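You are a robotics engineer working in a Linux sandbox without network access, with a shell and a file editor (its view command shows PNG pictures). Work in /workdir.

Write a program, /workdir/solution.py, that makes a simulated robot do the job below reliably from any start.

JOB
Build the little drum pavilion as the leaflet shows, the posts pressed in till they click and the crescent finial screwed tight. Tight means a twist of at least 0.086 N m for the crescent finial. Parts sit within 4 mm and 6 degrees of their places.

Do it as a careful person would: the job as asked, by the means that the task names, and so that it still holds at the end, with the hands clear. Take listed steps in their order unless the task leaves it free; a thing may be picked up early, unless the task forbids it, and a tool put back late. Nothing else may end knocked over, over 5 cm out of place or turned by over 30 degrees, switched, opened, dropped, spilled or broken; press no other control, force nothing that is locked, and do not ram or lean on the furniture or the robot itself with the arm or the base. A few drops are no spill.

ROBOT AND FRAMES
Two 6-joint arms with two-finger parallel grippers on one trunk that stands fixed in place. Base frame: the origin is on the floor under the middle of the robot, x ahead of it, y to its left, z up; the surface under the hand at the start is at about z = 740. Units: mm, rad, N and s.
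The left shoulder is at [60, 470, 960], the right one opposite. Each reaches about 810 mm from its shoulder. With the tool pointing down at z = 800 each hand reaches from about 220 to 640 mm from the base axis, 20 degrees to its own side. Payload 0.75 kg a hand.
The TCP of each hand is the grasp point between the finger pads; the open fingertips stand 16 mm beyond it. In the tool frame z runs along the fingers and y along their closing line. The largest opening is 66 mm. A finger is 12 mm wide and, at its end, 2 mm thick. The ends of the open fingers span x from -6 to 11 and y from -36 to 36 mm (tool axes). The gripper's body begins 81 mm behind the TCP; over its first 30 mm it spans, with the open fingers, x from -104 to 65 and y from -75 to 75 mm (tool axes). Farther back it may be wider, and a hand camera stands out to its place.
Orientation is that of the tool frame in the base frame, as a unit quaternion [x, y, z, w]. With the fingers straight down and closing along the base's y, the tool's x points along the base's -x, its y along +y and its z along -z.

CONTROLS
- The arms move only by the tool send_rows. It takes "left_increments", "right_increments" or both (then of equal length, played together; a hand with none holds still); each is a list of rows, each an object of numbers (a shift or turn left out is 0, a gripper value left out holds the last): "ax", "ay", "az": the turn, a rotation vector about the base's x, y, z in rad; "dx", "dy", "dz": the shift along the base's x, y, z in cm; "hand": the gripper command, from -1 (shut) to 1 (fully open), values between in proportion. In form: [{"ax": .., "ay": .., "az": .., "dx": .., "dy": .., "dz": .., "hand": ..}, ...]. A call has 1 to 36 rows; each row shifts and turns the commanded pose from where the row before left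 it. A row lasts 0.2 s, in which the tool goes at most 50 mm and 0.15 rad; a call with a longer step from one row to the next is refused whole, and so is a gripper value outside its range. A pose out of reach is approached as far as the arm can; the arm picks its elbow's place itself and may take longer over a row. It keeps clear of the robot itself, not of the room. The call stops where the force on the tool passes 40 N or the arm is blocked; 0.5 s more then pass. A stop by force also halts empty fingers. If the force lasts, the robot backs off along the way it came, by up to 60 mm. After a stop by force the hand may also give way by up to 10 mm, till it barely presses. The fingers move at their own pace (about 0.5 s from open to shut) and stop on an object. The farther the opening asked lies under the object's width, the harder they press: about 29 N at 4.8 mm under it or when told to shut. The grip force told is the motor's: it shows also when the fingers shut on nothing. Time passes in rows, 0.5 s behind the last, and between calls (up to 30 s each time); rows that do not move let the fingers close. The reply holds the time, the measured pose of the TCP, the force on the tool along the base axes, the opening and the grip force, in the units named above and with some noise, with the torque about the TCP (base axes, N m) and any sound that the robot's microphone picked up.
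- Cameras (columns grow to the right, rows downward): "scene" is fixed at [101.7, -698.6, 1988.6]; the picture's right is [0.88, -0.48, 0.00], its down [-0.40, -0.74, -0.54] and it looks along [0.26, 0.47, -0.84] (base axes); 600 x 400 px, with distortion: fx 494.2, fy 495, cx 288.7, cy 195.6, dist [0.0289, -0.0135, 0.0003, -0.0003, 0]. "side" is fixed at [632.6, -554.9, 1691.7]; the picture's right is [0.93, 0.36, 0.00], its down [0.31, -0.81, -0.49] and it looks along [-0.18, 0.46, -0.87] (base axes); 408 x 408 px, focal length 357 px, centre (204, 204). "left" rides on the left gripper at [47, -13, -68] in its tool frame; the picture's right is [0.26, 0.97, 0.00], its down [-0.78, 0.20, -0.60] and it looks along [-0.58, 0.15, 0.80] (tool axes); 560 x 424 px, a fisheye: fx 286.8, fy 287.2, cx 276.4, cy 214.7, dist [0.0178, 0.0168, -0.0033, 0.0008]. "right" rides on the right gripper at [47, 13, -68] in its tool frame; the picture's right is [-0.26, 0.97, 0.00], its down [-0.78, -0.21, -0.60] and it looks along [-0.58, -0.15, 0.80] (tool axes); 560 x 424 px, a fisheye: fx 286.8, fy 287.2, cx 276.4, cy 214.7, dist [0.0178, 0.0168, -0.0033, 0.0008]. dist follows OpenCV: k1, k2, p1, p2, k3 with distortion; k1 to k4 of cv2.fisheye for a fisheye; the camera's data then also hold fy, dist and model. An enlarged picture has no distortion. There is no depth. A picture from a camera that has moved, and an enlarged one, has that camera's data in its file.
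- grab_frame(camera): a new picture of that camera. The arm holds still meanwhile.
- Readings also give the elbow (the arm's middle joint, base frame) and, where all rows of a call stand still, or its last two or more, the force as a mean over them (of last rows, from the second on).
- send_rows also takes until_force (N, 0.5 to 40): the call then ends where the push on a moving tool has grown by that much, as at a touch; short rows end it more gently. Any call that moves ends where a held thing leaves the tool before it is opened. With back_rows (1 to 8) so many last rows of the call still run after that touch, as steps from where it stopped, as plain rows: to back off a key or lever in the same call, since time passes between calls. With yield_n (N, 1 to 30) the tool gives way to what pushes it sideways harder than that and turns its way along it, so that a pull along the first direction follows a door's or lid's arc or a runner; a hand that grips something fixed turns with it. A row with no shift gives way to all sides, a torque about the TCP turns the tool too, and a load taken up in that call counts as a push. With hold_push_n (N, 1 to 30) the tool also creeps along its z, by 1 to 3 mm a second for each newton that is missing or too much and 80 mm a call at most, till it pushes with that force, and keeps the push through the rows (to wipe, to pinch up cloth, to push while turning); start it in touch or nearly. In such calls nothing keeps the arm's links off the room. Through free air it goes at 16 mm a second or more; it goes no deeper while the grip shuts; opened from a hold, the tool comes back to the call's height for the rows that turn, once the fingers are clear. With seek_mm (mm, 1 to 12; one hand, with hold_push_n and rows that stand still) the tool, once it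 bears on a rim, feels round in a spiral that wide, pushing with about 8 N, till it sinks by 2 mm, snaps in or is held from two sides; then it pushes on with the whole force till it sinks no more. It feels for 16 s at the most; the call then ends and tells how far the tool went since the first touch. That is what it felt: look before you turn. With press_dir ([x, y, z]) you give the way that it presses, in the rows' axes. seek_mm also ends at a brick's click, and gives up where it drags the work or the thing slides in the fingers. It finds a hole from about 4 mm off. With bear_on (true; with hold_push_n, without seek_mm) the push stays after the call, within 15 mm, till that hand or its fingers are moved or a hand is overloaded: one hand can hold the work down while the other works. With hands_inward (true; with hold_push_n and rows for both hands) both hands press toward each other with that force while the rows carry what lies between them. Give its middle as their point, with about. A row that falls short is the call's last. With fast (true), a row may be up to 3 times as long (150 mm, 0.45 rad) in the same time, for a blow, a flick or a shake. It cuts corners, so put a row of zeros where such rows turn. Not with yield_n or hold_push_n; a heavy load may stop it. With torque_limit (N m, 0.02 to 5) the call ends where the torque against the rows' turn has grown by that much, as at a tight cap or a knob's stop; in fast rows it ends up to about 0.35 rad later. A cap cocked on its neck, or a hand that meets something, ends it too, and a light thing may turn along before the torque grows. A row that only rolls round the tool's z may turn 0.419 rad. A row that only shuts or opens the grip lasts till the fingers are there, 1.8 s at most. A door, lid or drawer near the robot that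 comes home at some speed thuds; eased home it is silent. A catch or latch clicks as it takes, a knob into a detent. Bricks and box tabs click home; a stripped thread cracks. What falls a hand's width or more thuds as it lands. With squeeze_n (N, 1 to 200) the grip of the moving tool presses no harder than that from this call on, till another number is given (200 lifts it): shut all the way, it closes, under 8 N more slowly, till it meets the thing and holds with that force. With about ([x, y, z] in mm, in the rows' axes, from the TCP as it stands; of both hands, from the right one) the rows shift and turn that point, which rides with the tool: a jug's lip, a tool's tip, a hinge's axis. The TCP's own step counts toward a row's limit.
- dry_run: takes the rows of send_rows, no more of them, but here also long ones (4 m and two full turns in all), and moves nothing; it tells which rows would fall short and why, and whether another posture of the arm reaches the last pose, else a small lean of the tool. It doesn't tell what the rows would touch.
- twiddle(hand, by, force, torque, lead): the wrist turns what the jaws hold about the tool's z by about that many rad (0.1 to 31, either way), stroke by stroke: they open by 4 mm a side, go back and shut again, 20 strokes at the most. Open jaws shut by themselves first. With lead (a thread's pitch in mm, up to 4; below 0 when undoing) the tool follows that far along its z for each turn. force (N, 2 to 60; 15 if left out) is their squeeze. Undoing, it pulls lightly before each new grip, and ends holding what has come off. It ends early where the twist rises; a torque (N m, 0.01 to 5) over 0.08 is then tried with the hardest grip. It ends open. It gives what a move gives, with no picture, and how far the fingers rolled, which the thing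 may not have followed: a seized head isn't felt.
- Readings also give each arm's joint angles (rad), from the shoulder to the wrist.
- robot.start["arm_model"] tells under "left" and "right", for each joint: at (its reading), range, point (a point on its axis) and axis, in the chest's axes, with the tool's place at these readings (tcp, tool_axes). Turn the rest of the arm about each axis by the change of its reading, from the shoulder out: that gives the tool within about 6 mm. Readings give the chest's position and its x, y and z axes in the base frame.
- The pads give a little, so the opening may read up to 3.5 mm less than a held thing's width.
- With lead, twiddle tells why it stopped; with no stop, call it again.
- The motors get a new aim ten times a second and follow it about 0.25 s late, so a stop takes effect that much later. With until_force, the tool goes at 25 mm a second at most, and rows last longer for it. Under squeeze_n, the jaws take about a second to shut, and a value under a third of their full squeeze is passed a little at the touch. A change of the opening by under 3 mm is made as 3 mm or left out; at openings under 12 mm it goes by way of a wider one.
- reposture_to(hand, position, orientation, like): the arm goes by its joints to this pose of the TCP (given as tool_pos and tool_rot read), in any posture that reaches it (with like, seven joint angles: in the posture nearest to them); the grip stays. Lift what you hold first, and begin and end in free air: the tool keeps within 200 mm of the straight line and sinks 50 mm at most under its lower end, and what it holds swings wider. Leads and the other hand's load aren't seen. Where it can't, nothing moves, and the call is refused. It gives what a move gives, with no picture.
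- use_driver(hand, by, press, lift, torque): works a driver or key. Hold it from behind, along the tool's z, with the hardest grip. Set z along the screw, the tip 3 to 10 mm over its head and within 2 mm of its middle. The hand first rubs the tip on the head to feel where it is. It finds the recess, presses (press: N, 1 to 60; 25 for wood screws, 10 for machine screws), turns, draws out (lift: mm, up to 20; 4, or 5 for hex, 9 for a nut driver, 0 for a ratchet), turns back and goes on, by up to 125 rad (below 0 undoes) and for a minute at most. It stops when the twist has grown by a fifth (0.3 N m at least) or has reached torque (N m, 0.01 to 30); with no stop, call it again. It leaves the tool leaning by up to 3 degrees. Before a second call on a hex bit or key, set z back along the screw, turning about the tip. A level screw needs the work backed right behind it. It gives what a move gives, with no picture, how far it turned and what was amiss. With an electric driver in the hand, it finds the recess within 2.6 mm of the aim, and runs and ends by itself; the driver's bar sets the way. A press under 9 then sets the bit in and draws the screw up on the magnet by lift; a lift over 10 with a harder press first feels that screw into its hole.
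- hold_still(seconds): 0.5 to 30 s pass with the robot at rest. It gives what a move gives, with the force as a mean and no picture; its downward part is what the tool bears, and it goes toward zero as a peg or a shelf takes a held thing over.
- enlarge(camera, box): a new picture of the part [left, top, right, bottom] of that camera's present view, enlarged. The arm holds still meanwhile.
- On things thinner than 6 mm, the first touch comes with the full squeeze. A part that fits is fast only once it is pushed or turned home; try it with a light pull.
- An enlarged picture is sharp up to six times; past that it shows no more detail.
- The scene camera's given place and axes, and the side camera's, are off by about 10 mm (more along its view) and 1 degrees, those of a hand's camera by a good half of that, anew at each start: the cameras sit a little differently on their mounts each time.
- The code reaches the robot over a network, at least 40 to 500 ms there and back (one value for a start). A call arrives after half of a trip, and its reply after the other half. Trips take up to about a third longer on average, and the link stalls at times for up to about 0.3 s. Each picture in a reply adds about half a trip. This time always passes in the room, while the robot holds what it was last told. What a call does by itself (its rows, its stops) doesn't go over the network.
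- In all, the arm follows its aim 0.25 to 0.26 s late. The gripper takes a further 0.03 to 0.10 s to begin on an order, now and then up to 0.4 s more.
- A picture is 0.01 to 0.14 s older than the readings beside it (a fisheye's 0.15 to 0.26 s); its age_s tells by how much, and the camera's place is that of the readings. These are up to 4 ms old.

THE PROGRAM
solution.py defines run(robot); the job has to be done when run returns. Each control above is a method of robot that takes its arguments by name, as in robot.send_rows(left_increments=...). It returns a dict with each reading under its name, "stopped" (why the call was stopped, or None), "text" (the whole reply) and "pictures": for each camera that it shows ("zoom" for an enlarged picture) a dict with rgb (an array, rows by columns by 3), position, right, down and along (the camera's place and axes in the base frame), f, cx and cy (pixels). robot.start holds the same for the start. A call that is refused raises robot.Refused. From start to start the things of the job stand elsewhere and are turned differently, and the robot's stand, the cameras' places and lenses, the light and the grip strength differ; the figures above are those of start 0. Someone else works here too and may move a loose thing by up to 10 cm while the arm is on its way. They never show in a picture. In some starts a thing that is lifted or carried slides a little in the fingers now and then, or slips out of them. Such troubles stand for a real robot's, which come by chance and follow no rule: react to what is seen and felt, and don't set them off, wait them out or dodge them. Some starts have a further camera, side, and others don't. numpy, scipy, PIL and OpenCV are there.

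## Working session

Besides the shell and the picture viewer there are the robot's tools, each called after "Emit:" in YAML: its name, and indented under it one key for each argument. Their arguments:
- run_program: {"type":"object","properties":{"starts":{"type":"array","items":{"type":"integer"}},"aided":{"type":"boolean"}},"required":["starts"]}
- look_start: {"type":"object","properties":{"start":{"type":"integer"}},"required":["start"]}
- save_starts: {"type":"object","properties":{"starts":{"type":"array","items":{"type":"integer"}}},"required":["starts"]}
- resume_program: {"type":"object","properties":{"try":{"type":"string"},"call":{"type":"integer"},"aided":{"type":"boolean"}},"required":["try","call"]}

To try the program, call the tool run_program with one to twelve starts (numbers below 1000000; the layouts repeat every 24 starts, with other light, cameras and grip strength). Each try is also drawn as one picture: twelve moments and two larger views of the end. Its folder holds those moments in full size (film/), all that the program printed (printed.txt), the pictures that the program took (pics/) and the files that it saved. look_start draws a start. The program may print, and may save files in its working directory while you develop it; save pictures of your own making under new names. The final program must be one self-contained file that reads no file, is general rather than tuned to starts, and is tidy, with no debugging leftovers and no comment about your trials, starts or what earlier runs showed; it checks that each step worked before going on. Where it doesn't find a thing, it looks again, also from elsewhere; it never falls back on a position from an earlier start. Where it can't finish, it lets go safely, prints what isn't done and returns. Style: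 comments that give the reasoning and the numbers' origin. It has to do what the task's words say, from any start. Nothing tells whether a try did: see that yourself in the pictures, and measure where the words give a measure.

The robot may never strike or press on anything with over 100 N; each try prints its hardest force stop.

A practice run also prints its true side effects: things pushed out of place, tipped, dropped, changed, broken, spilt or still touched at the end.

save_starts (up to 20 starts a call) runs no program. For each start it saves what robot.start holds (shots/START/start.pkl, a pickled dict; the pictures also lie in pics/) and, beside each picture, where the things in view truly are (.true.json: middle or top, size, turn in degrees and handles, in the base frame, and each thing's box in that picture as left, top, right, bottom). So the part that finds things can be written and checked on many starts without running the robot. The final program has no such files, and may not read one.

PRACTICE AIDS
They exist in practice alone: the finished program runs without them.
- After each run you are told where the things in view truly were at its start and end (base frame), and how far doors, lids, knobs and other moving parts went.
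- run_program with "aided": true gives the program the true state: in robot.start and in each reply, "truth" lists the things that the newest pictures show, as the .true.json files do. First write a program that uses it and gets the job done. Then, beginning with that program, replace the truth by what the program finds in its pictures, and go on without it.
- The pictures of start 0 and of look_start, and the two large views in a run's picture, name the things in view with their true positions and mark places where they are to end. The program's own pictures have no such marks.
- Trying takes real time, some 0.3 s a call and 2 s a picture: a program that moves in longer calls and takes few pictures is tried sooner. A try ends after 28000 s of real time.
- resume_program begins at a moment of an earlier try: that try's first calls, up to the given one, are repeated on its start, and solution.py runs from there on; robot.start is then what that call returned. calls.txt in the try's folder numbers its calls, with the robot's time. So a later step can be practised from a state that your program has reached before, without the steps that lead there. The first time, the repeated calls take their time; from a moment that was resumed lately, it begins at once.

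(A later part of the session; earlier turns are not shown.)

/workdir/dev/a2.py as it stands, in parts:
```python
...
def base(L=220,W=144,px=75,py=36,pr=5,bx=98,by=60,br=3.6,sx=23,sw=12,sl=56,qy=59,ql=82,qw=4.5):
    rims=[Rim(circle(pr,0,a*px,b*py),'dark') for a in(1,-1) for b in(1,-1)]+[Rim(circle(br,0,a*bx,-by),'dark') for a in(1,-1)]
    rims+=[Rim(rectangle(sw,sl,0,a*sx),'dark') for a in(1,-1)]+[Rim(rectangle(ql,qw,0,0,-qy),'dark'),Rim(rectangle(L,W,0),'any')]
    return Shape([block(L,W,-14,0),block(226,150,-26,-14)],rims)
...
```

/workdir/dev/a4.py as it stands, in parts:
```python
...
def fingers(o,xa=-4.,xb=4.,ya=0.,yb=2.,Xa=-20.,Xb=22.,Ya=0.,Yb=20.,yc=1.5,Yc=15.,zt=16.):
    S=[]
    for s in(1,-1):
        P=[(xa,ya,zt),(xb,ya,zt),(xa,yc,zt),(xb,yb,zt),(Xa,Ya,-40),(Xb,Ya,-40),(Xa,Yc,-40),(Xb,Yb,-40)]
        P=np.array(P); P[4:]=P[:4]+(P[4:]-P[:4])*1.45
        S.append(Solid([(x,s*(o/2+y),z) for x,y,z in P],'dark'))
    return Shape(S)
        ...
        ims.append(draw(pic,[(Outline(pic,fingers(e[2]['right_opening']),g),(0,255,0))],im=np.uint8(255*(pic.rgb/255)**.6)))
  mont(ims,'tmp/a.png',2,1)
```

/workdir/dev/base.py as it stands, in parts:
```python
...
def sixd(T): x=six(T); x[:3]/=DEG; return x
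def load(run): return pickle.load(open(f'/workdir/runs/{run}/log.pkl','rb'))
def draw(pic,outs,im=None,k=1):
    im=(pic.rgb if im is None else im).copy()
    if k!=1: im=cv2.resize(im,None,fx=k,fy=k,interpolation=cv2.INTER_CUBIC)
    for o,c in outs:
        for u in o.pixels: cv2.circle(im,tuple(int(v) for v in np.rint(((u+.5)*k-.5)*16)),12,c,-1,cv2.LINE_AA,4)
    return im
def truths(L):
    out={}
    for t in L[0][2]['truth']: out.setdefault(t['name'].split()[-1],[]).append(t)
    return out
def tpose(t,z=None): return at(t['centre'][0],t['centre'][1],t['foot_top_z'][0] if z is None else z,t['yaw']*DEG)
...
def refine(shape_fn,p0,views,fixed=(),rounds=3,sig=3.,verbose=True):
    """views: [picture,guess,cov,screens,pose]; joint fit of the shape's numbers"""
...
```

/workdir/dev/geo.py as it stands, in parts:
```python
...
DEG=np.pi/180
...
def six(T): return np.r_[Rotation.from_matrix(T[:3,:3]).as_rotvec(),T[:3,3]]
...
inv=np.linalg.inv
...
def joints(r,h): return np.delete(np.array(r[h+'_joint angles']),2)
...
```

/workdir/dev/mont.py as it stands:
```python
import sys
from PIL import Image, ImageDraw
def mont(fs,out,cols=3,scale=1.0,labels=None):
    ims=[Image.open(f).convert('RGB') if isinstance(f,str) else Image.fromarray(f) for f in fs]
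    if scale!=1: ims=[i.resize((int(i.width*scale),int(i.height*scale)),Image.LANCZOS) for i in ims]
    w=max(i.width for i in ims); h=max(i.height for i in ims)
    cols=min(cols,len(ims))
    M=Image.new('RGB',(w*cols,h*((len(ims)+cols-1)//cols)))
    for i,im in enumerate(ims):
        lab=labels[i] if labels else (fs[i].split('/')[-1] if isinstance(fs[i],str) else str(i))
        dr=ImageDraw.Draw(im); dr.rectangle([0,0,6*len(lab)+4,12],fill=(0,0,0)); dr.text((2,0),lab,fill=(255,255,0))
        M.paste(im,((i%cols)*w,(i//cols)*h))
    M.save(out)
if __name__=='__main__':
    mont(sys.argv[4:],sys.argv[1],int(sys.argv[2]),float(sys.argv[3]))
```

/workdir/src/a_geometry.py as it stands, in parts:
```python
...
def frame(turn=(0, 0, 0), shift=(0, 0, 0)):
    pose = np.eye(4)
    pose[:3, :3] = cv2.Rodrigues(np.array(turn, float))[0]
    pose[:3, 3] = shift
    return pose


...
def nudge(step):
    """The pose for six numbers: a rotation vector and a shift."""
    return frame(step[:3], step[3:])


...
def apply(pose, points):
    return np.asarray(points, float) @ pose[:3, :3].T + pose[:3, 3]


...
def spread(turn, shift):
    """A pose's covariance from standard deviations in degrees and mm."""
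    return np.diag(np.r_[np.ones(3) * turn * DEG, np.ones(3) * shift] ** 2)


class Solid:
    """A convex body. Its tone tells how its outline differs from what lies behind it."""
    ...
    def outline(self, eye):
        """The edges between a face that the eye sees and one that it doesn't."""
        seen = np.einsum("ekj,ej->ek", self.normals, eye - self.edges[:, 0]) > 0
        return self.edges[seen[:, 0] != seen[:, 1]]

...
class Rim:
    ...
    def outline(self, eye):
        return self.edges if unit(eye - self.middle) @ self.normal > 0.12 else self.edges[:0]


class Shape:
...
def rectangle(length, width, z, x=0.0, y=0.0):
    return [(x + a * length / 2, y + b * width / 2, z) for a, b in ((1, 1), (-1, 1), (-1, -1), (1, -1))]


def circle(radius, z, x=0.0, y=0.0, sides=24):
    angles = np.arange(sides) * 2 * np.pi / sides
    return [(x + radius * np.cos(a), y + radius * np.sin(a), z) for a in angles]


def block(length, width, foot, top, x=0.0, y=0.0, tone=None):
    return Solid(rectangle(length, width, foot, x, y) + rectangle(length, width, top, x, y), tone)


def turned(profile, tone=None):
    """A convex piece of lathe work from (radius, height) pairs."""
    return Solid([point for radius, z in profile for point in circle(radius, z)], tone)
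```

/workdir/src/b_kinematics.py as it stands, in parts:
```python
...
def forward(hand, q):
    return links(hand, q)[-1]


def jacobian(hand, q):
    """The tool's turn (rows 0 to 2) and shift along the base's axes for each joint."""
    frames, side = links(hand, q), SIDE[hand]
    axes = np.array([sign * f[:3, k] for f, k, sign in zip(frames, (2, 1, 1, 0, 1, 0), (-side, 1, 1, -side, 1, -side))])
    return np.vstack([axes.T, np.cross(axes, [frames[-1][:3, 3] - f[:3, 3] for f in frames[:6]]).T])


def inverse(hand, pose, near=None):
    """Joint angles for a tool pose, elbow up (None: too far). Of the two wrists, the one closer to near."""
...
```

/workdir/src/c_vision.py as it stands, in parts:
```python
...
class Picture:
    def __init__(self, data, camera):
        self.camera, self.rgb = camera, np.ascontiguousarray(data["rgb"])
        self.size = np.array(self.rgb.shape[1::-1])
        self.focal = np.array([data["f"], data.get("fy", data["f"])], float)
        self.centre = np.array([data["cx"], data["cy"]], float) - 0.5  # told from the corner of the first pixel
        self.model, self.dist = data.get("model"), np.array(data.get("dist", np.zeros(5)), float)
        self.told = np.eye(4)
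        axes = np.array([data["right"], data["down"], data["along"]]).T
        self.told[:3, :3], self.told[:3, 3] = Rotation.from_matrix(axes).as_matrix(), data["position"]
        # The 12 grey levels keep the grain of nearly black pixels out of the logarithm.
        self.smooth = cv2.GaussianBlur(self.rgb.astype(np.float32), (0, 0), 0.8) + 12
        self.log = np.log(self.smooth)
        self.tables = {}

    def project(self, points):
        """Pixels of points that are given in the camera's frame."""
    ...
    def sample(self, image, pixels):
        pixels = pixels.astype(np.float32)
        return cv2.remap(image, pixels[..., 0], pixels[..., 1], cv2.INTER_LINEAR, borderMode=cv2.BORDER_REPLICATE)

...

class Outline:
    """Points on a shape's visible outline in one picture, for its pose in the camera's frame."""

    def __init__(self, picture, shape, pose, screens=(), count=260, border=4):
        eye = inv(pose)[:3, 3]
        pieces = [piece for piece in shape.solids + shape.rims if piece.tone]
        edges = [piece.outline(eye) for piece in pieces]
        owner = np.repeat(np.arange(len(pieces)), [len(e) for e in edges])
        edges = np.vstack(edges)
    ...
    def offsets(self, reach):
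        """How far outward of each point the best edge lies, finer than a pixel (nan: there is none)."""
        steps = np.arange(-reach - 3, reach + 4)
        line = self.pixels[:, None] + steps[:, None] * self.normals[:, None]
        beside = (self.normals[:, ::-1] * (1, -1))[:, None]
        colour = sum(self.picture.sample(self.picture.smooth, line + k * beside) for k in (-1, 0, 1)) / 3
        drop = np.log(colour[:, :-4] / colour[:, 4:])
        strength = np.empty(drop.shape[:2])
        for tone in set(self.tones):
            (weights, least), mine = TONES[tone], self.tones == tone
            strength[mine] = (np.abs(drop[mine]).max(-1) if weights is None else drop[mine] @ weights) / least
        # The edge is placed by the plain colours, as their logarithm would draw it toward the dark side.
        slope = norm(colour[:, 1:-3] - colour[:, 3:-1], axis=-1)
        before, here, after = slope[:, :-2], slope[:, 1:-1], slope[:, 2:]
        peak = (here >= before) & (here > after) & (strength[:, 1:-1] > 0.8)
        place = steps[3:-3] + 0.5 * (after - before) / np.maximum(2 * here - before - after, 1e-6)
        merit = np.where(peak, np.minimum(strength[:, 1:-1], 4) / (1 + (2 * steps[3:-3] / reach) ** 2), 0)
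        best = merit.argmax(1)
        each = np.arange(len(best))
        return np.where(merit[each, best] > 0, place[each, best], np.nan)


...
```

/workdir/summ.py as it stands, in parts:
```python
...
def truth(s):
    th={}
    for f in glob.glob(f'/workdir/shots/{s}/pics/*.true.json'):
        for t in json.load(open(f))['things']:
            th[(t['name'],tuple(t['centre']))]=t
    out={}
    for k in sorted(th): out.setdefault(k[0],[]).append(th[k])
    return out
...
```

```bash
cd /workdir && export OMP_NUM_THREADS=1 OPENBLAS_NUM_THREADS=1 && cat > src/d_belief.py <<'EOF'
# ---------------------------------------------------------------------------
# One Kalman filter for all that is uncertain: the arms' errors, the cameras' mounts, the parts' poses
# ---------------------------------------------------------------------------
def adjoint(pose):
    """Takes a nudge in the pose's own frame to the frame that the pose is given in."""
    turn = pose[:3, :3]
    return np.block([[turn, np.zeros((3, 3))], [np.cross(np.eye(3), pose[:3, 3]) @ turn, turn]])


class Unknown:
    """A pose, or six joint angles, with six rows in the filter's covariance."""

    def __init__(self, value, rows):
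        self.value, self.rows = value, rows

    def shift(self, step):
        self.value = self.value + step if self.value.ndim == 1 else self.value @ nudge(step)


class Place:
    """A pose in the room, and how it moves with each unknown that it hangs on."""

    def __init__(self, pose=np.eye(4), slopes=()):
        self.pose, self.slopes = pose, tuple(slopes)

    def then(self, unknown):
        pose = self.pose @ unknown.value
        return Place(pose, self.slopes + ((unknown, adjoint(pose)),))

    def moved(self, pose):
        return Place(self.pose @ pose, self.slopes)


class Belief:
    def __init__(self):
        self.unknowns, self.covariance = [], np.zeros((0, 0))

    def add(self, value, covariance):
        size = len(self.covariance)
        self.unknowns.append(Unknown(value, slice(size, size + 6)))
        self.covariance = np.pad(self.covariance, (0, 6))
        self.loosen(self.unknowns[-1], covariance)
        return self.unknowns[-1]

    def loosen(self, unknown, covariance):
        self.covariance[unknown.rows, unknown.rows] += covariance

    def reset(self, unknown, value, covariance):
        unknown.value = value
        self.covariance[unknown.rows] = self.covariance[:, unknown.rows] = 0
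        self.loosen(unknown, covariance)

    def relation(self, a, b):
        """Place b's pose in place a, and the nudge of it that each number in the filter makes."""
        slopes = np.zeros((6, len(self.covariance)))
        for place, sign in ((a, -1), (b, 1)):
            for unknown, slope in place.slopes:
                slopes[:, unknown.rows] += sign * slope
        return inv(a.pose) @ b.pose, adjoint(inv(b.pose)) @ slopes

    def expect(self, a, b):
        pose, slopes = self.relation(a, b)
        return pose, slopes @ self.covariance @ slopes.T

    def rehang(self, unknown, carrier, place):
        """From now on the unknown stands for the place's pose in the carrier."""
        change = np.eye(len(self.covariance))
        unknown.value, change[unknown.rows] = self.relation(carrier, place)
        self.covariance = change @ self.covariance @ change.T

    def learn(self, a, b, pose, weight, pull=np.zeros(6)):
        """Takes in that place b() was measured at this pose in place a(); weight and pull as in Fit."""
        total = np.zeros(len(self.covariance))
        for _ in range(3):  # at first the errors are degrees, too large for one linear step
            now, slopes = self.relation(a(), b())
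            shared = self.covariance @ slopes.T
            gain = shared @ inv(np.eye(6) + weight @ slopes @ shared)
            step = gain @ (pull - weight @ (six(inv(pose) @ now) - slopes @ total)) - total
            total += step
            for unknown in self.unknowns:
                unknown.shift(step[unknown.rows])
        self.covariance -= gain @ weight @ shared.T
        self.covariance = (self.covariance + self.covariance.T) / 2
EOF
cat > dev/cal.py <<'EOF'
exec(open('/workdir/dev/base.py').read())
import a2,a4
BASE=a2.base(pr=5.05,br=3.75,sw=11.2,sl=57.3,ql=81.5,qw=4.2)
def FING(o): return a4.fingers(o,xa=-1.37,xb=8.59,ya=-.1,yb=1.69,Xa=-21.4,Xb=19.7,Ya=5.48,Yb=26.6)
class A:
    def __init__(s,bel,h):
        s.h=h; s.root=bel.add(at(*SHOULDER[h]),spread(.2,7)); s.off=bel.add(np.zeros(6),np.eye(6)*(1.8*DEG)**2)
        s.play=bel.add(np.eye(4),spread(.12,.4)); s.mount=bel.add(MOUNT[h],spread(.45,(3.5,4,6.5)))
    def tool(s):
        root=Place().then(s.root).moved(at(*-SHOULDER[s.h])); q=s.q+s.off.value; T=forward(s.h,q)
        return Place(root.pose@T,root.slopes+((s.off,adjoint(root.pose@at(*T[:3,3]))@jacobian(s.h,q)),)).then(s.play)
    def cam(s): return s.tool().then(s.mount)
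def calib(run,told=True,verbose=False):
    L=load(run); bel=Belief(); arms={h:A(bel,h) for h in HANDS}
    B=bel.add(tpose(truths(L)['base'][0],766),spread((.05,.05,.3),(.3,.3,.05))); base=lambda:Place().then(B)
    def setq(e):
        a=arms[e[1]]; pic=Picture(e[3],e[1]); q=geo.joints(e[2],e[1])
        if e[3]['box'] is None:
            a.q=inverse(e[1],pic.told@inv(MOUNT[e[1]]),q) if told else q; bel.reset(a.play,np.eye(4),spread(.12,.4))
        return a,pic
    res=[]
    for tag in('fing','base'):
      for e in L:
        if e[0]=='pic' and e[3]['tag']==tag:
            a,pic=setq(e)
            if tag=='fing':
                if e[2][e[1]+'_opening']<30: continue
                b,sh=a.tool,FING(e[2][e[1]+'_opening'])
            else: b,sh=base,BASE
            g,c=bel.expect(a.cam(),b()); f=Fit(pic,sh,g,c*2)
            if f.support>.3: bel.learn(a.cam,b,f.pose,f.weight,f.pull)
            if verbose: print(tag,e[1],'%.2f %.1f'%(f.support,f.surprise),sixd(inv(g)@f.pose),sixd(a.play.value))
            if tag=='base' and e[3]['box'] is not None: res.append(sixd(a.play.value))
    print(run,told,np.sqrt(np.mean(np.square(res),0)))
    out=[]
    for e in L:
        if e[0]=='pic' and e[1] in HANDS:
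            a,pic=setq(e); pic.true=a.cam().pose; pic.tag=e[3]['tag']; pic.n=e[3]['n']; pic.zoom=e[3]['box'] is not None
            pic.screens=[(FING(e[2][e[1]+'_opening']),inv(a.mount.value),1.5)]; pic.truth=truths(L); pic.reading=e[2]
            o=arms[OTHER[e[1]]]; o.q=geo.joints(e[2],o.h); pic.other=o.tool().pose; out.append(pic)
    return out
if __name__=='__main__':
    calib('004_start2',verbose=True)
    calib('004_start2',False); calib('004_start9'); calib('004_start9',False)
EOF
python3 dev/cal.py
```

```text
fing left 0.97 1.8 [-0.14 -0.3   0.87 -2.3  -1.94 -6.29] [0. 0. 0. 0. 0. 0.]
fing left 1.00 0.8 [-0.01 -0.07  0.06 -0.06  0.06  0.12] [0. 0. 0. 0. 0. 0.]
fing left 0.93 0.7 [-0.04 -0.03 -0.03  0.02 -0.03 -0.06] [0. 0. 0. 0. 0. 0.]
fing left 1.00 0.7 [ 0.04 -0.02  0.05  0.03  0.02 -0.06] [0. 0. 0. 0. 0. 0.]
fing right 0.97 1.1 [ 0.23 -0.2   0.56  2.52  0.25 -0.24] [0. 0. 0. 0. 0. 0.]
fing right 1.00 1.1 [ 0.01 -0.06 -0.01 -0.11  0.02  0.17] [0. 0. 0. 0. 0. 0.]
fing right 0.91 0.8 [ 0.04 -0.06  0.03  0.02  0.02 -0.03] [0. 0. 0. 0. 0. 0.]
fing right 0.97 0.8 [ 0.04 -0.03  0.02  0.01  0.03 -0.04] [0. 0. 0. 0. 0. 0.]
base left 0.90 0.9 [ 2.49  0.75  0.17 -0.13 16.78 -4.35] [ 0.01 -0.01 -0.    0.01 -0.    0.01]
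base left 0.91 1.3 [ 0.31  0.13 -0.11  0.07  0.1   0.46] [ 0.01 -0.01 -0.    0.01  0.    0.01]
base left 0.91 1.5 [ 0.3   0.4  -0.07  0.89 -1.89 -1.42] [-0.03 -0.07  0.02  0.    0.01 -0.16]
base left 0.91 1.2 [ 0.    0.08 -0.06  0.13  0.09  0.08] [-0.04 -0.08 -0.    0.   -0.04 -0.15]
base left 0.96 1.3 [-0.    0.06  0.05  1.05  1.33 -0.67] [ 0.04 -0.03 -0.02  0.03 -0.28 -0.05]
base left 0.97 1.7 [ 0.02  0.09  0.01  0.04  0.34 -0.02] [ 0.04 -0.05 -0.01  0.03 -0.33 -0.03]
base left 0.98 1.5 [-0.09  0.38 -0.01 -1.17 -0.71  0.03] [-0.1   0.01  0.08  0.01  0.22  0.05]
base left 0.98 0.7 [ 0.05  0.01 -0.06 -0.04 -0.08  0.01] [-0.11 -0.01  0.05  0.04  0.21  0.06]
base left 0.98 1.0 [-0.04 -0.06 -0.16  0.35 -0.57  0.53] [-0.06  0.04 -0.07  0.18  0.12  0.1 ]
base left 0.98 1.1 [-0.01 -0.01 -0.01 -0.15  0.18  0.15] [-0.05  0.04 -0.07  0.16  0.03  0.21]
base left 0.91 0.8 [ 0.05 -0.08  0.01  0.29 -0.41 -0.09] [ 0.02 -0.02 -0.    0.14 -0.18 -0.14]
base left 0.94 0.9 [ 0.   -0.02  0.02  0.08 -0.09  0.12] [ 0.03 -0.03  0.01  0.16 -0.21 -0.1 ]
base left 0.85 0.8 [-0.08  0.03 -0.08 -0.16 -0.62 -0.03] [-0.02 -0.06 -0.03 -0.24  0.09 -0.03]
base left 0.83 1.9 [ 0.07 -0.03  0.01  0.01  0.33  0.1 ] [-0.01 -0.03 -0.04 -0.17  0.02  0.03]
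base left 0.92 0.7 [ 0.   -0.06 -0.    0.39  0.15 -0.33] [-0.03 -0.04 -0.01 -0.1   0.11 -0.2 ]
base left 0.96 1.0 [-0.05  0.03  0.01 -0.08 -0.13  0.09] [-0.   -0.03  0.   -0.1   0.09 -0.17]
base left 0.95 0.7 [ 0.05  0.08  0.01 -0.58  0.45 -0.29] [-0.01 -0.08  0.01 -0.16 -0.01 -0.05]
base left 0.94 1.6 [-0.01 -0.06 -0.02  0.37 -0.04  0.19] [ 0.01 -0.04 -0.01 -0.11 -0.05 -0.01]
base right 0.91 0.2 [-0.16 -0.24 -0.23  1.75 -1.   -0.83] [-0.  0. -0. -0. -0. -0.]
base right 0.92 0.9 [ 0.02 -0.03  0.02 -0.17 -0.07  0.11] [-0.  0. -0. -0. -0. -0.]
base right 0.86 1.1 [-0.2  -0.05 -0.22  1.39 -1.43  0.16] [-0.04 -0.02 -0.01  0.01  0.16  0.04]
base right 0.89 0.7 [-0.06  0.05  0.06 -0.22 -0.22  0.27] [-0.04 -0.04 -0.01  0.01  0.17  0.06]
base right 0.97 0.6 [-0.01 -0.02 -0.11  0.15 -0.39 -0.35] [-0.02 -0.01 -0.03 -0.06  0.07 -0.09]
base right 0.98 1.1 [ 0.09 -0.08  0.02  0.01  0.04  0.16] [-0.02  0.01 -0.02 -0.07  0.08 -0.09]
base right 0.85 0.6 [ 0.04 -0.02 -0.06  0.34  0.44  0.18] [-0.03  0.02 -0.02  0.11  0.13 -0.04]
base right 0.87 0.7 [-0.03  0.02  0.01 -0.06  0.11 -0.04] [-0.03  0.02 -0.02  0.15  0.14 -0.06]
base right 0.93 0.7 [ 0.05 -0.05  0.01  0.38  0.52 -0.12] [-0.04 -0.02  0.01 -0.06  0.17 -0.14]
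base right 0.93 2.1 [ 0.07  0.06  0.01 -0.38 -0.04 -0.05] [-0.05  0.01 -0.    0.02  0.1  -0.17]
base right 0.97 0.5 [-0.06 -0.06 -0.03  0.49 -0.56 -0.08] [-0.04 -0.02 -0.01 -0.05  0.11 -0.03]
base right 0.96 1.4 [ 0.06  0.    0.02 -0.19  0.28  0.16] [-0.03  0.01 -0.   -0.06  0.06  0.04]
004_start2 True [0.04 0.04 0.03 0.1  0.14 0.1 ]
004_start2 False [0.05 0.06 0.06 0.17 0.21 0.15]
004_start9 True [0.03 0.06 0.04 0.2  0.12 0.11]
004_start9 False [0.05 0.11 0.04 0.24 0.18 0.17]
```

```bash
cd /workdir && export OMP_NUM_THREADS=1 OPENBLAS_NUM_THREADS=1 && cat > dev/a8.py <<'EOF'
__name__='x'; exec(open('/workdir/dev/cal.py').read())
P={p.n:p for p in calib('004_start2')}; P.update({p.n+1000:p for p in calib('004_start9')})
for p in P.values(): p.tables={}; p.screens=[([s.points for s in a.solids],b,c) for a,b,c in p.screens]
pickle.dump({n:p.__dict__ for n,p in P.items() if p.tag not in('base','fing')},open('tmp/P.pkl','wb'))
print([(n,p.tag) for n,p in P.items() if p.zoom and p.tag not in('base','fing')])
EOF
python3 dev/a8.py
cat > dev/meas.py <<'EOF'
exec(open('/workdir/dev/base.py').read())
P={}
for n,d in pickle.load(open('tmp/P.pkl','rb')).items():
    p=P[n]=Picture.__new__(Picture); p.__dict__=d; p.screens=[(Shape([Solid(x) for x in a]),b,c) for a,b,c in p.screens]
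def rect(p,T,w,z0,z1,k,face=True,step=10):
    if face:
        d=p.true[:3,3]-T[:3,3]; T=at(*T[:3,3],np.arctan2(d[1],d[0])+np.pi/2)
    X,Z=np.meshgrid(np.arange(-w,w,1/k),np.arange(z1,z0,-1/k))
    im=p.sample(np.uint8(255*(p.rgb/255)**.7),p.project(apply(inv(p.true)@T,np.stack([X,X*0,Z],-1)))).copy()
    for x in range(-(w//step)*step,w,step):
        for z in range(-(-z0//step)*step,z1,step):
            cv2.drawMarker(im,(int((x+w)*k),int((z1-z)*k)),(0,255,255),cv2.MARKER_CROSS,5)
            if x==-(w//step)*step: cv2.putText(im,str(z),(int((x+w)*k)+3,int((z1-z)*k)+4),0,.35,(0,0,255))
    return im
def near(p,name):
    c=[t for t in p.truth[name]]; d=[norm(p.project(apply(inv(p.true),t['centre']))-p.size/2) for t in c]; return tpose(c[int(np.argmin(d))])
def row(ims,f='tmp/a.png'):
    H=max(i.shape[0] for i in ims); cv2.imwrite(f,np.hstack([np.pad(i,((0,H-i.shape[0]),(0,4),(0,0))) for i in ims])[...,::-1])
EOF
cat > dev/a9.py <<'EOF'
exec(open('/workdir/dev/meas.py').read())
C=near(P[46],'cradle'); s=np.sign((inv(C)@P[46].true)[0,3])
row([rect(P[41],near(P[41],'post'),14,-2,142,5),rect(P[54],near(P[54],'beater'),12,-2,80,9),rect(P[46],C@at(5*s,0,0,np.pi/2),36,-2,78,9,False),rect(P[138],near(P[138],'finial'),16,-8,40,12)])
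EOF
python3 dev/a9.py
```

```text
004_start2 True [0.04 0.04 0.03 0.1  0.14 0.1 ]
004_start9 True [0.03 0.06 0.04 0.2  0.12 0.11]
[(37, 'post'), (41, 'post'), (46, 'cradle'), (50, 'cradle'), (54, 'beater'), (57, 'plaque'), (61, 'drum'), (64, 'drum'), (68, 'cradle'), (74, 'hand'), (75, 'hand'), (80, 'hand'), (81, 'hand'), (86, 'hand'), (87, 'hand'), (125, 'roof'), (130, 'roof'), (134, 'dome'), (138, 'finial'), (142, 'finial'), (145, 'beam'), (149, 'beam'), (1020, 'post'), (1024, 'post'), (1029, 'cradle'), (1033, 'cradle'), (1037, 'beater'), (1040, 'plaque'), (1044, 'drum'), (1047, 'drum'), (1051, 'cradle'), (1057, 'hand'), (1058, 'hand'), (1063, 'hand'), (1064, 'hand'), (1069, 'hand'), (1070, 'hand'), (1116, 'roof'), (1121, 'roof'), (1125, 'dome'), (1129, 'finial'), (1133, 'finial'), (1136, 'beam'), (1140, 'beam')]
```

View /workdir/tmp/a.png

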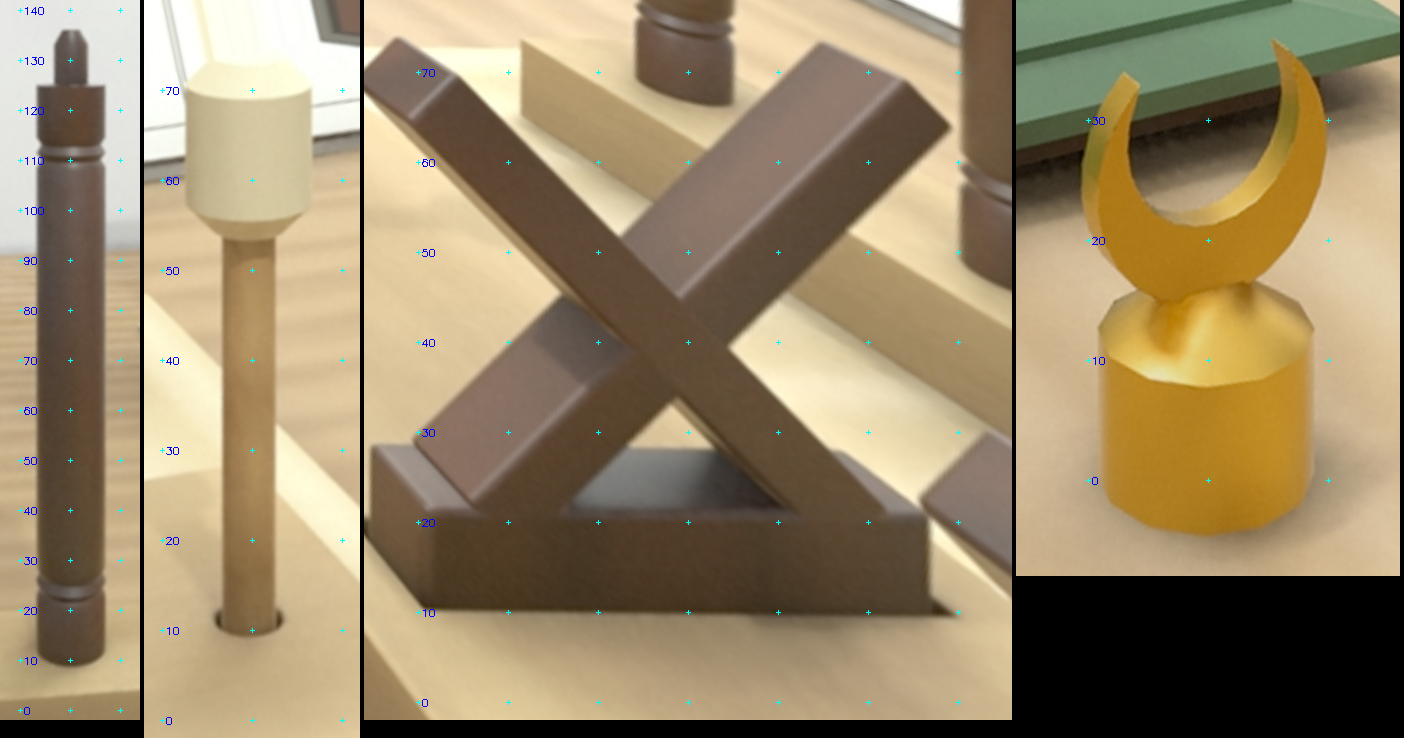

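```bash
cd /workdir && export OMP_NUM_THREADS=1 OPENBLAS_NUM_THREADS=1 && cat > dev/a9.py <<'EOF'
exec(open('/workdir/dev/meas.py').read())
R=near(P[1121],'roof'); D=near(P[61],'drum')
row([rect(P[1121],R,40,20,100,6),rect(P[1125],near(P[1125],'dome'),25,-20,40,8),rect(P[61],D@frame((np.pi/2,0,0),(0,0,26.5)),52,-35,35,6,False)])
ims=[]
for n in(74,80,86):
    p=P[n]; T=p.other@frame((np.pi,0,0)); e=(inv(T)@p.true)[:3,3]; print(e)
    if abs(e[0])>abs(e[1]): T=T@at(yaw=np.pi/2)
    ims.append(rect(p,T,120,-30,260,2.2,False,20))
row(ims,'tmp/b.png')
EOF
python3 dev/a9.py
```

```text
[-237.9   278.75  110.19]
[-281.64 -235.26  113.46]
[277.81 237.84 122.63]
```

View /workdir/tmp/a.png

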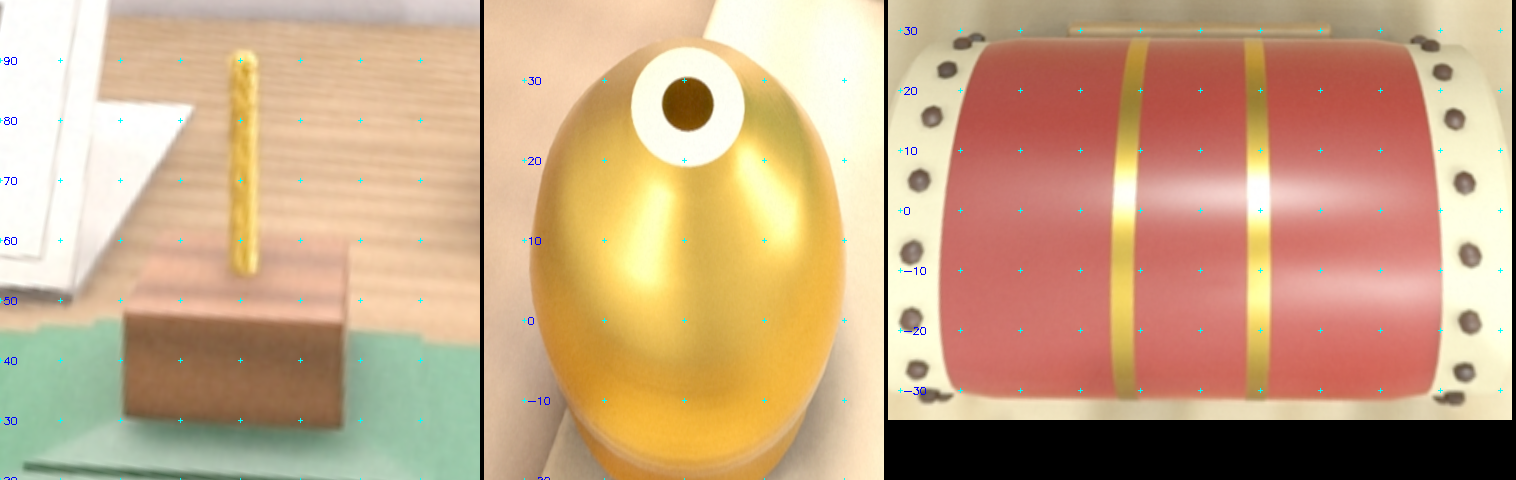

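View /workdir/tmp/b.png

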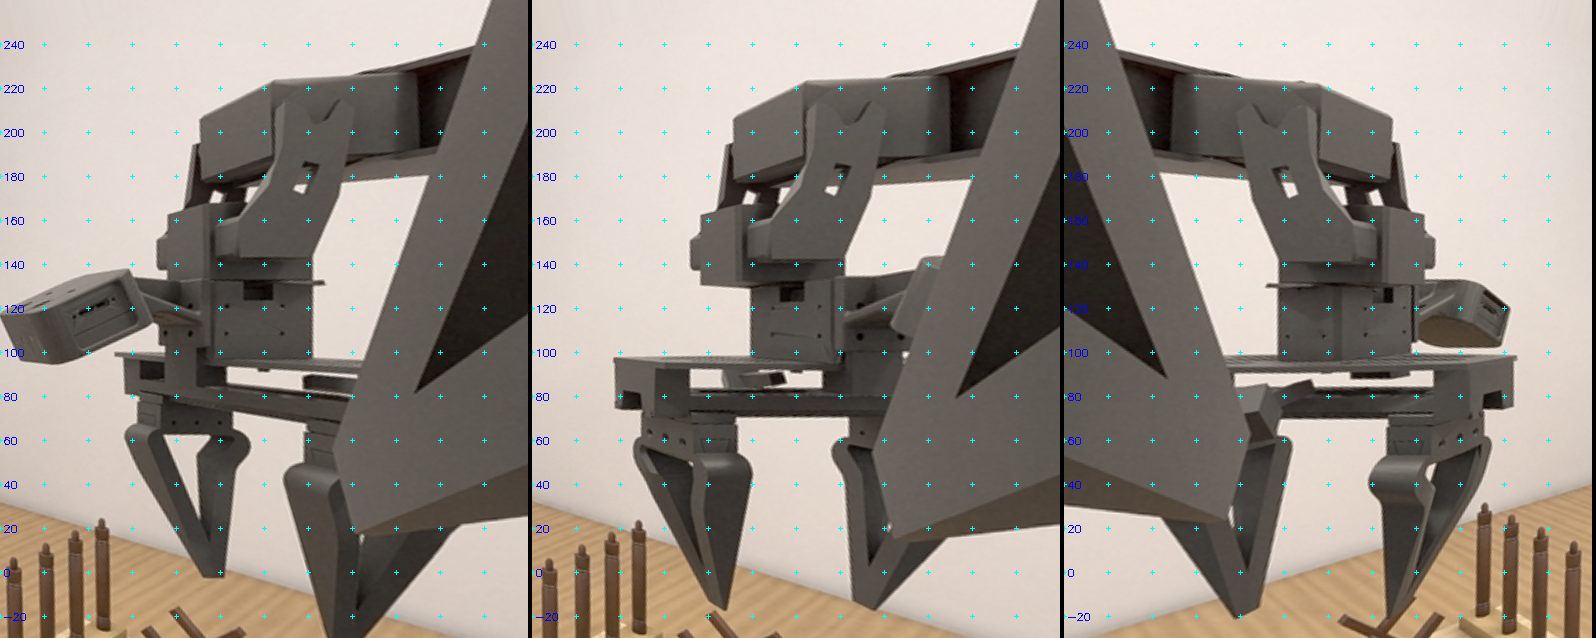

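```bash
cd /workdir && export OMP_NUM_THREADS=1 OPENBLAS_NUM_THREADS=1 && cat > dev/a10.py <<'EOF'
exec(open('/workdir/dev/meas.py').read())
import inspect
def post(r=7,z0=11,z1=125,rt=3.3,z2=132.5,rp=1.7,z3=136):
    return Shape([turned([(r,z0),(r,z1)],'dark'),turned([(rt,z1),(rt,z2),(rp,z3)],'dark')])
def beater(r=3,R=7,z0=54,z1=58,z2=70,z3=74,r0=4,r3=4):
    return Shape([turned([(r,0),(r,z0)],'any'),turned([(r0,z0),(R,z1),(R,z2),(r3,z3)],'any'),block(40,40,-1,11)])
def cradle(t=10,L=56,h=21,w=8,zc=39.5,l=39):
    bars=[block(t,w,-26,l,tone='dark').moved(frame((s*np.pi/4,0,0),(0,0,zc))) for s in(1,-1)]
    return Shape([block(t,L,0,h,tone='dark'),block(40,80,-1,10.5)]+bars)
def plaque(L=80,t=3,h=40): return Shape([block(L,t,0,h,tone='green'),block(95,20,-1,10.5)])
def drum(R=26.5,a=12,b=26,Rb=25.7,c=35,Rc=24.8,Rd=24.5,e=46.5,Re=23.5):
    T=frame((0,np.pi/2,0),(0,0,26.5))
    return Shape([turned([(r,s*z) for r,z in((R,a),(Rb,b),(Rc,c)) for s in(1,-1)],'red').moved(T)]+[turned([(Rc,s*(c+.3)),(Re,s*e)],'any').moved(T) for s in(1,-1)])
def beam(L=180,W=16,H=13,x=75,r=4):
    return Shape([block(L,W,0,H,tone='any')],[Rim(circle(r,H,s*x),'dark') for s in(1,-1)])
def roof(L=208,W=124,z0=4,z1=7,l=40,w=40,z2=42,b=34,z3=56,r=2.5,z4=92):
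    return Shape([Solid(rectangle(L,W,z0)+rectangle(L,W,z1)+rectangle(l,w,z2),'green'),block(b,b,z2,z3,tone='red'),turned([(r,z3),(r,z4)],'any')])
def dome(r0=15,z0=3,ra=16.5,rb=18.8,rc=19.5,rd=18.3,re=15,rf=11,rt=7,rh=3.2):
    return Shape([turned([(r0,0),(r0,z0)],'gold'),turned([(ra,z0),(rb,7),(rc,11),(rd,16),(re,21),(rf,24.5),(rt,27)],'gold')],[Rim(circle(rh,27),'dark')])
def finial(r=9,h=12,rc=3,hc=17,R=11,zc=25.5,t=3):
    a=np.radians(np.arange(140,401,20)); disc=[(R*np.cos(x),s*t/2,zc+R*np.sin(x)) for x in a for s in(1,-1)]
    return Shape([turned([(r,0),(r,h),(rc,hc)],'gold'),Solid(disc,'gold')])
ims=[]
for fn,ns,fixed in((post,(37,41,1020,1024),('z3',)),(beater,(54,1037,50),('z3',)),(cradle,(46,50,1029,1033),('zc','L')),(plaque,(57,1040),('L',)),(drum,(61,64,1044,1047),('e',)),(beam,(145,149,1136,1140),('x',)),(roof,(125,130,1116,1121),('L','z4')),(dome,(134,1125,130,125),('rc',)),(finial,(138,142,1129,1133),('R',))):
    if len(sys.argv)>1 and fn.__name__ not in sys.argv: continue
    views=[[P[n],inv(P[n].true)@near(P[n],fn.__name__),spread(.5,.7),P[n].screens] for n in ns]
    print(fn.__name__,end=' '); refine(fn,{k:v.default for k,v in inspect.signature(fn).parameters.items()},views,fixed,rounds=5)
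    ims+=[draw(v[0],[(v[4].outline,(0,255,255))]) for v in views[1:2 if len(sys.argv)==1 else 4]]
mont(ims,'tmp/a.png',3,.9)
EOF
python3 dev/a10.py
```

```text
post r=6.79(0.02) z0=12.95(0.25) z1=125.02(0.14) rt=3.39(0.04) z2=132.71(0.27) rp=1.75(0.14) support [1.   0.99 1.   0.89]
beater r=2.93(0.01) R=6.99(0.03) z0=54.87(0.28) z1=57.75(0.16) z2=70.83(0.14) r0=3.99(0.29) r3=3.79(0.18) support [0.96 0.91 0.98]
cradle t=9.27(0.04) h=21.17(0.06) w=7.67(0.03) l=39.00(0.06) support [0.96 0.89 0.85 0.65]
plaque t=3.05(0.29) h=40.89(0.41) support [0.95 0.77]
drum R=26.58(0.05) a=12.00(3.00) b=29.69(0.57) Rb=26.61(0.04) c=35.25(0.03) Rc=25.90(0.04) Rd=24.50(3.00) Re=24.45(0.08) support [0.9  0.82 0.86 0.81]
beam L=179.78(0.19) W=15.73(0.09) H=13.51(0.13) r=4.33(0.05) support [0.92 0.89 0.65 0.79]
roof W=123.14(0.14) z0=6.93(0.37) z1=10.01(0.27) l=39.99(2.80) w=37.83(1.15) z2=39.55(0.30) b=33.29(0.12) z3=56.64(0.34) r=2.31(0.07) support [1.   0.93 1.   0.9 ]
dome r0=16.07(0.05) z0=4.64(0.34) ra=17.91(0.18) rb=18.79(0.07) rd=18.60(0.03) re=14.64(0.06) rf=10.58(0.19) rt=6.78(2.27) rh=3.25(0.02) support [0.94 0.88 0.93 0.87]
finial r=8.94(0.01) h=11.94(0.05) rc=2.30(2.46) hc=16.34(1.67) zc=26.03(0.05) t=3.03(0.04) support [0.85 0.79 0.88 0.86]
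```

View /workdir/tmp/a.png

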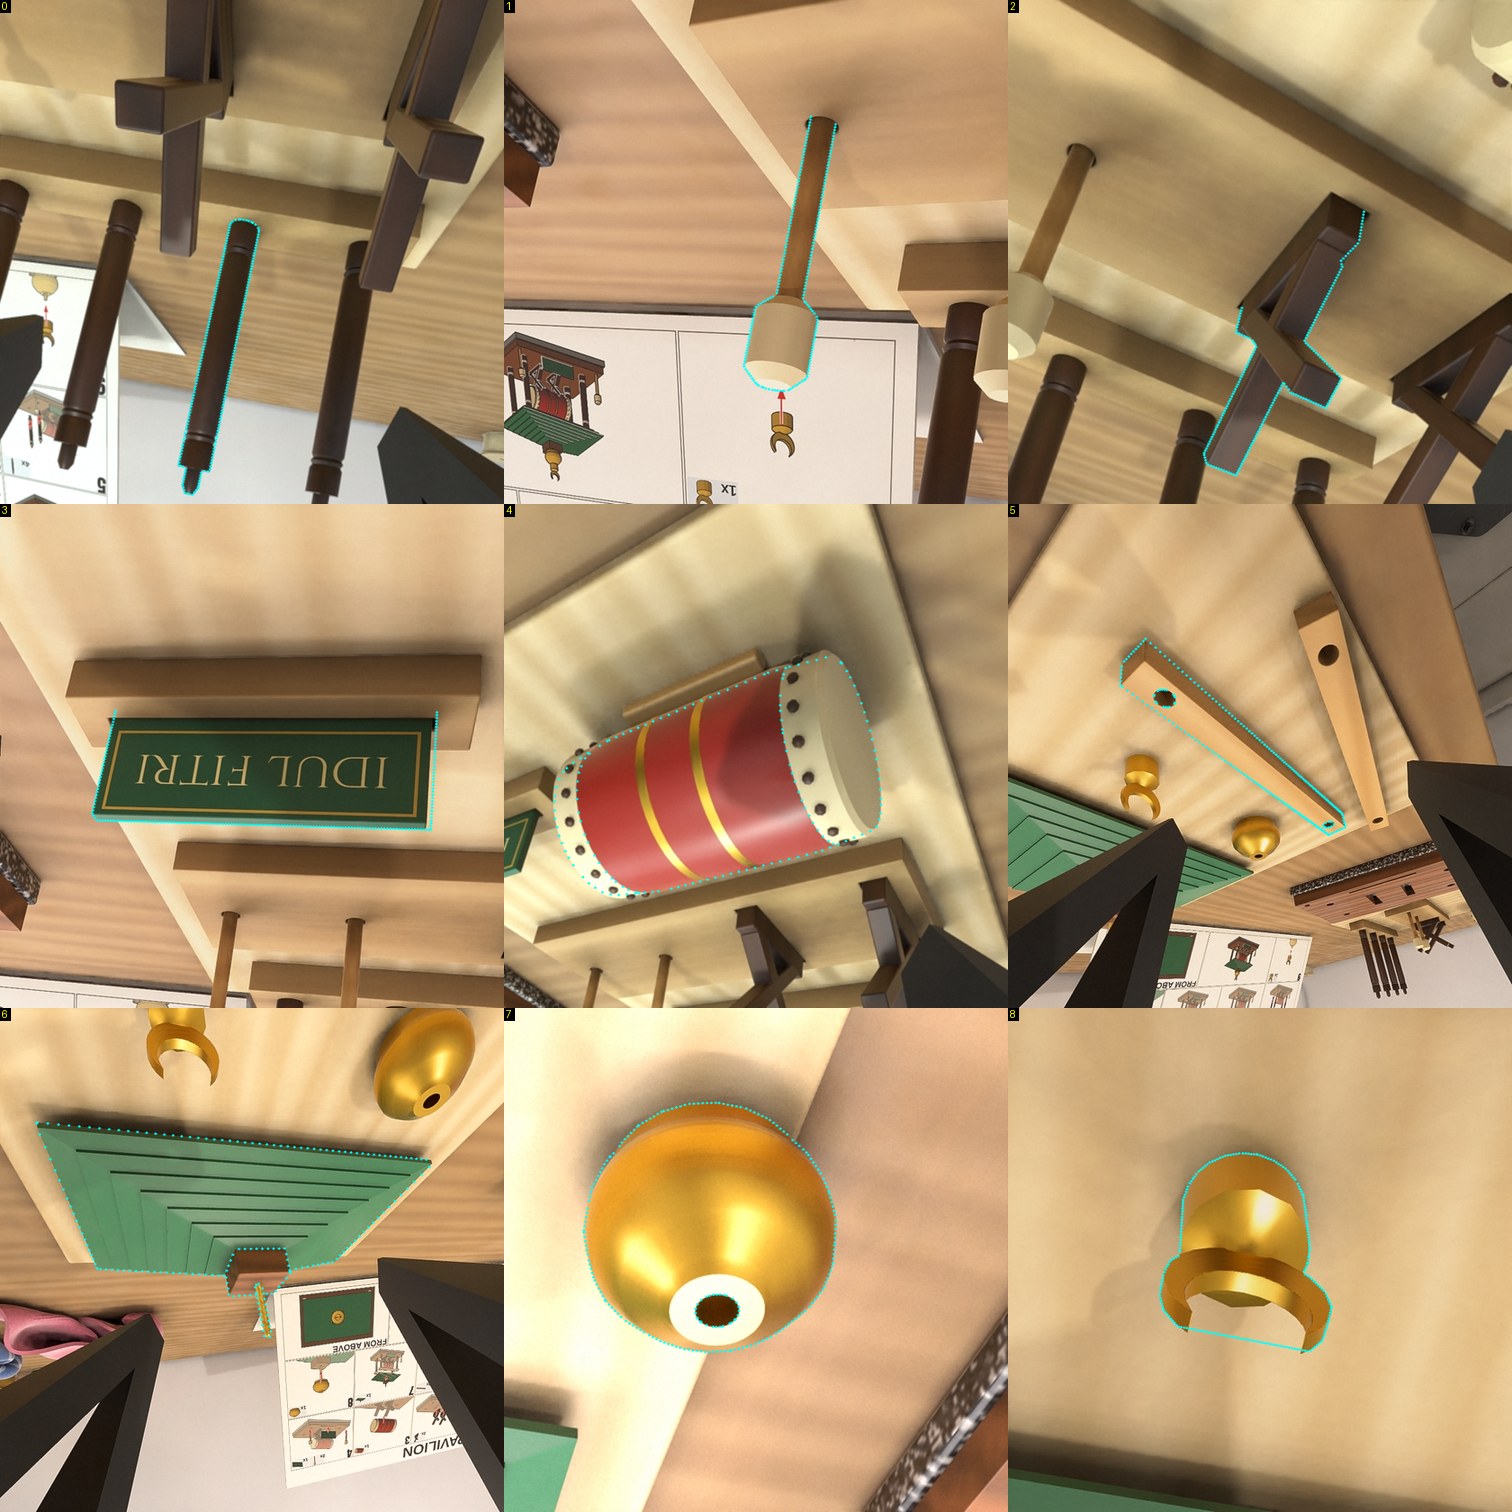

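```bash
cd /workdir && export OMP_NUM_THREADS=1 OPENBLAS_NUM_THREADS=1 && cat > dev/a11.py <<'EOF'
exec(open('/workdir/dev/a10.py').read().split('ims=[]')[0])
src=open('src/c_vision.py').read()
for g in(1,1.5,2.2):
    exec('class Outline'+src.split('class Outline')[1].replace("slope = norm(colour[","colour = sum(self.picture.sample(self.picture.lin, line + k * beside) for k in (-1, 0, 1)) / 3\n        slope = norm(colour["))
    for ns in((37,41),(36,40),(1020,1024),(1019,1023)):
        for n in ns: P[n].lin=cv2.GaussianBlur(255*(P[n].rgb.astype(np.float32)/255)**g,(0,0),.8)
        views=[[P[n],inv(P[n].true)@near(P[n+(not P[n].zoom)],'post'),spread(.5,.7),P[n].screens] for n in ns]
        print(g,ns,end=' '); refine(post,dict(r=7,z0=13,rt=3.4),views,rounds=3); print('   px/mm',views[0][4].outline.scale.mean())
EOF
python3 dev/a11.py
```

```text
1 (37, 41) r=6.81(0.02) z0=12.71(0.26) rt=3.38(0.06) support [1.   0.98]
   px/mm 2.5804464782764094
1 (36, 40) r=6.63(0.06) z0=12.69(0.49) rt=3.22(0.19) support [0.98 1.  ]
   px/mm 1.128031199205259
1 (1020, 1024) r=6.80(0.02) z0=14.50(0.33) rt=3.42(0.06) support [1.   0.98]
   px/mm 2.7389537621921782
1 (1019, 1023) r=6.63(0.05) z0=15.41(0.50) rt=3.35(0.15) support [0.99 1.  ]
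   px/mm 1.1927267678392661
1.5 (37, 41) r=6.86(0.02) z0=12.67(0.23) rt=3.44(0.07) support [1.   0.99]
   px/mm 2.572292531659714
1.5 (36, 40) r=6.77(0.06) z0=12.54(0.50) rt=3.35(0.18) support [1. 1.]
   px/mm 1.1287781667402144
1.5 (1020, 1024) r=6.82(0.02) z0=14.52(0.30) rt=3.44(0.05) support [1.   0.98]
   px/mm 2.7427858596906507
1.5 (1019, 1023) r=6.72(0.05) z0=15.20(0.48) rt=3.44(0.16) support [1. 1.]
   px/mm 1.1905976399421423
2.2 (37, 41) r=6.92(0.02) z0=12.61(0.32) rt=3.49(0.06) support [1.   0.99]
   px/mm 2.5728919127714103
2.2 (36, 40) r=6.93(0.06) z0=12.37(0.48) rt=3.51(0.18) support [1. 1.]
   px/mm 1.1294669089034388
2.2 (1020, 1024) r=6.85(0.02) z0=14.47(0.22) rt=3.47(0.06) support [1.   0.98]
   px/mm 2.7373786472250217
2.2 (1019, 1023) r=6.82(0.05) z0=15.09(0.49) rt=3.54(0.16) support [0.99 1.  ]
   px/mm 1.1977593442835415
```

```bash
cd /workdir && export OMP_NUM_THREADS=1 OPENBLAS_NUM_THREADS=1 && df -h . | tail -1 && python3 - <<'EOF'
s=open('src/c_vision.py').read()
s=s.replace("""        # The 12 grey levels keep the grain of nearly black pixels out of the logarithm.
        self.smooth = cv2.GaussianBlur(self.rgb.astype(np.float32), (0, 0), 0.8) + 12
        self.log = np.log(self.smooth)
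""","""        # The 12 grey levels keep the grain of nearly black pixels out of the logarithm.
        self.log = np.log(cv2.GaussianBlur(np.float32(self.rgb), (0, 0), 0.8) + 12)
        self.light = cv2.GaussianBlur(255 * (np.float32(self.rgb) / 255) ** 2.2, (0, 0), 0.8)
""")
s=s.replace("""        colour = sum(self.picture.sample(self.picture.smooth, line + k * beside) for k in (-1, 0, 1)) / 3
        drop = np.log(colour[:, :-4] / colour[:, 4:])
""","""        log, light = (sum(self.picture.sample(image, line + k * beside) for k in (-1, 0, 1)) / 3
                      for image in (self.picture.log, self.picture.light))
        drop = log[:, :-4] - log[:, 4:]
""")
s=s.replace("""        # The edge is placed by the plain colours, as their logarithm would draw it toward the dark side.
        slope = norm(colour[:, 1:-3] - colour[:, 3:-1], axis=-1)""","""        # A lens blurs light, not grey levels: placed by the latter, an edge would lie 0.3 px to the dark side.
        slope = norm(light[:, 1:-3] - light[:, 3:-1], axis=-1)""")
open('src/c_vision.py','w').write(s)
EOF
python3 dev/a8.py | head -2; python3 dev/a2.py | head -3 | cut -c1-330
cat > dev/a9.py <<'EOF'
exec(open('/workdir/dev/meas.py').read())
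L=load('004_start2'); ims=[e[3]['rgb'] for e in L if e[0]=='pic' and e[3]['tag']=='fing' and e[1]=='left' and e[3]['box'] is None]
p=P[68]; T=near(p,'plaque')@at(yaw=0)@frame((-np.pi/2,0,0))@at(-65,0,0)
row([ims[0],ims[3],rect(p,T,150,-90,270,1.6,False,20)])
EOF
python3 dev/a9.py
```

```text
/dev/vda        252G  2.4G   79G   3% /
004_start2 True [0.04 0.03 0.03 0.09 0.15 0.1 ]
004_start9 True [0.03 0.06 0.04 0.2  0.11 0.11]
0.166839599609375
L=219.73(0.09) W=143.76(0.08) py=36.00(0.04) pr=5.15(0.02) bx=98.03(0.05) by=59.99(0.05) br=3.77(0.03) sx=23.01(0.02) sw=11.41(0.04) sl=57.56(0.09) qy=58.97(0.04) ql=81.79(0.15) qw=4.36(0.03) support [0.91 0.85 0.98 0.98 0.98 0.96 0.85 0.95 0.96 0.93 0.9  0.97 0.85 0.91 0.96 0.85 0.88 0.97 0.92 0.84 0.79 0.86 0.9  0.92 0.98 0.79
L=219.80(0.10) W=143.83(0.09) py=36.01(0.04) pr=5.16(0.03) bx=97.99(0.07) by=59.99(0.07) br=3.76(0.05) sx=23.01(0.02) sw=11.57(0.04) sl=57.79(0.09) qy=58.98(0.04) ql=81.93(0.18) qw=4.51(0.04) support [0.92 0.92 0.9  0.96 0.91 0.89 0.99 0.95 0.83 0.97 0.91 0.89 0.92 0.96 0.97 0.98 0.91 0.86 0.92 0.94 0.92 0.85 0.96 0.83 0.9  0.94
```

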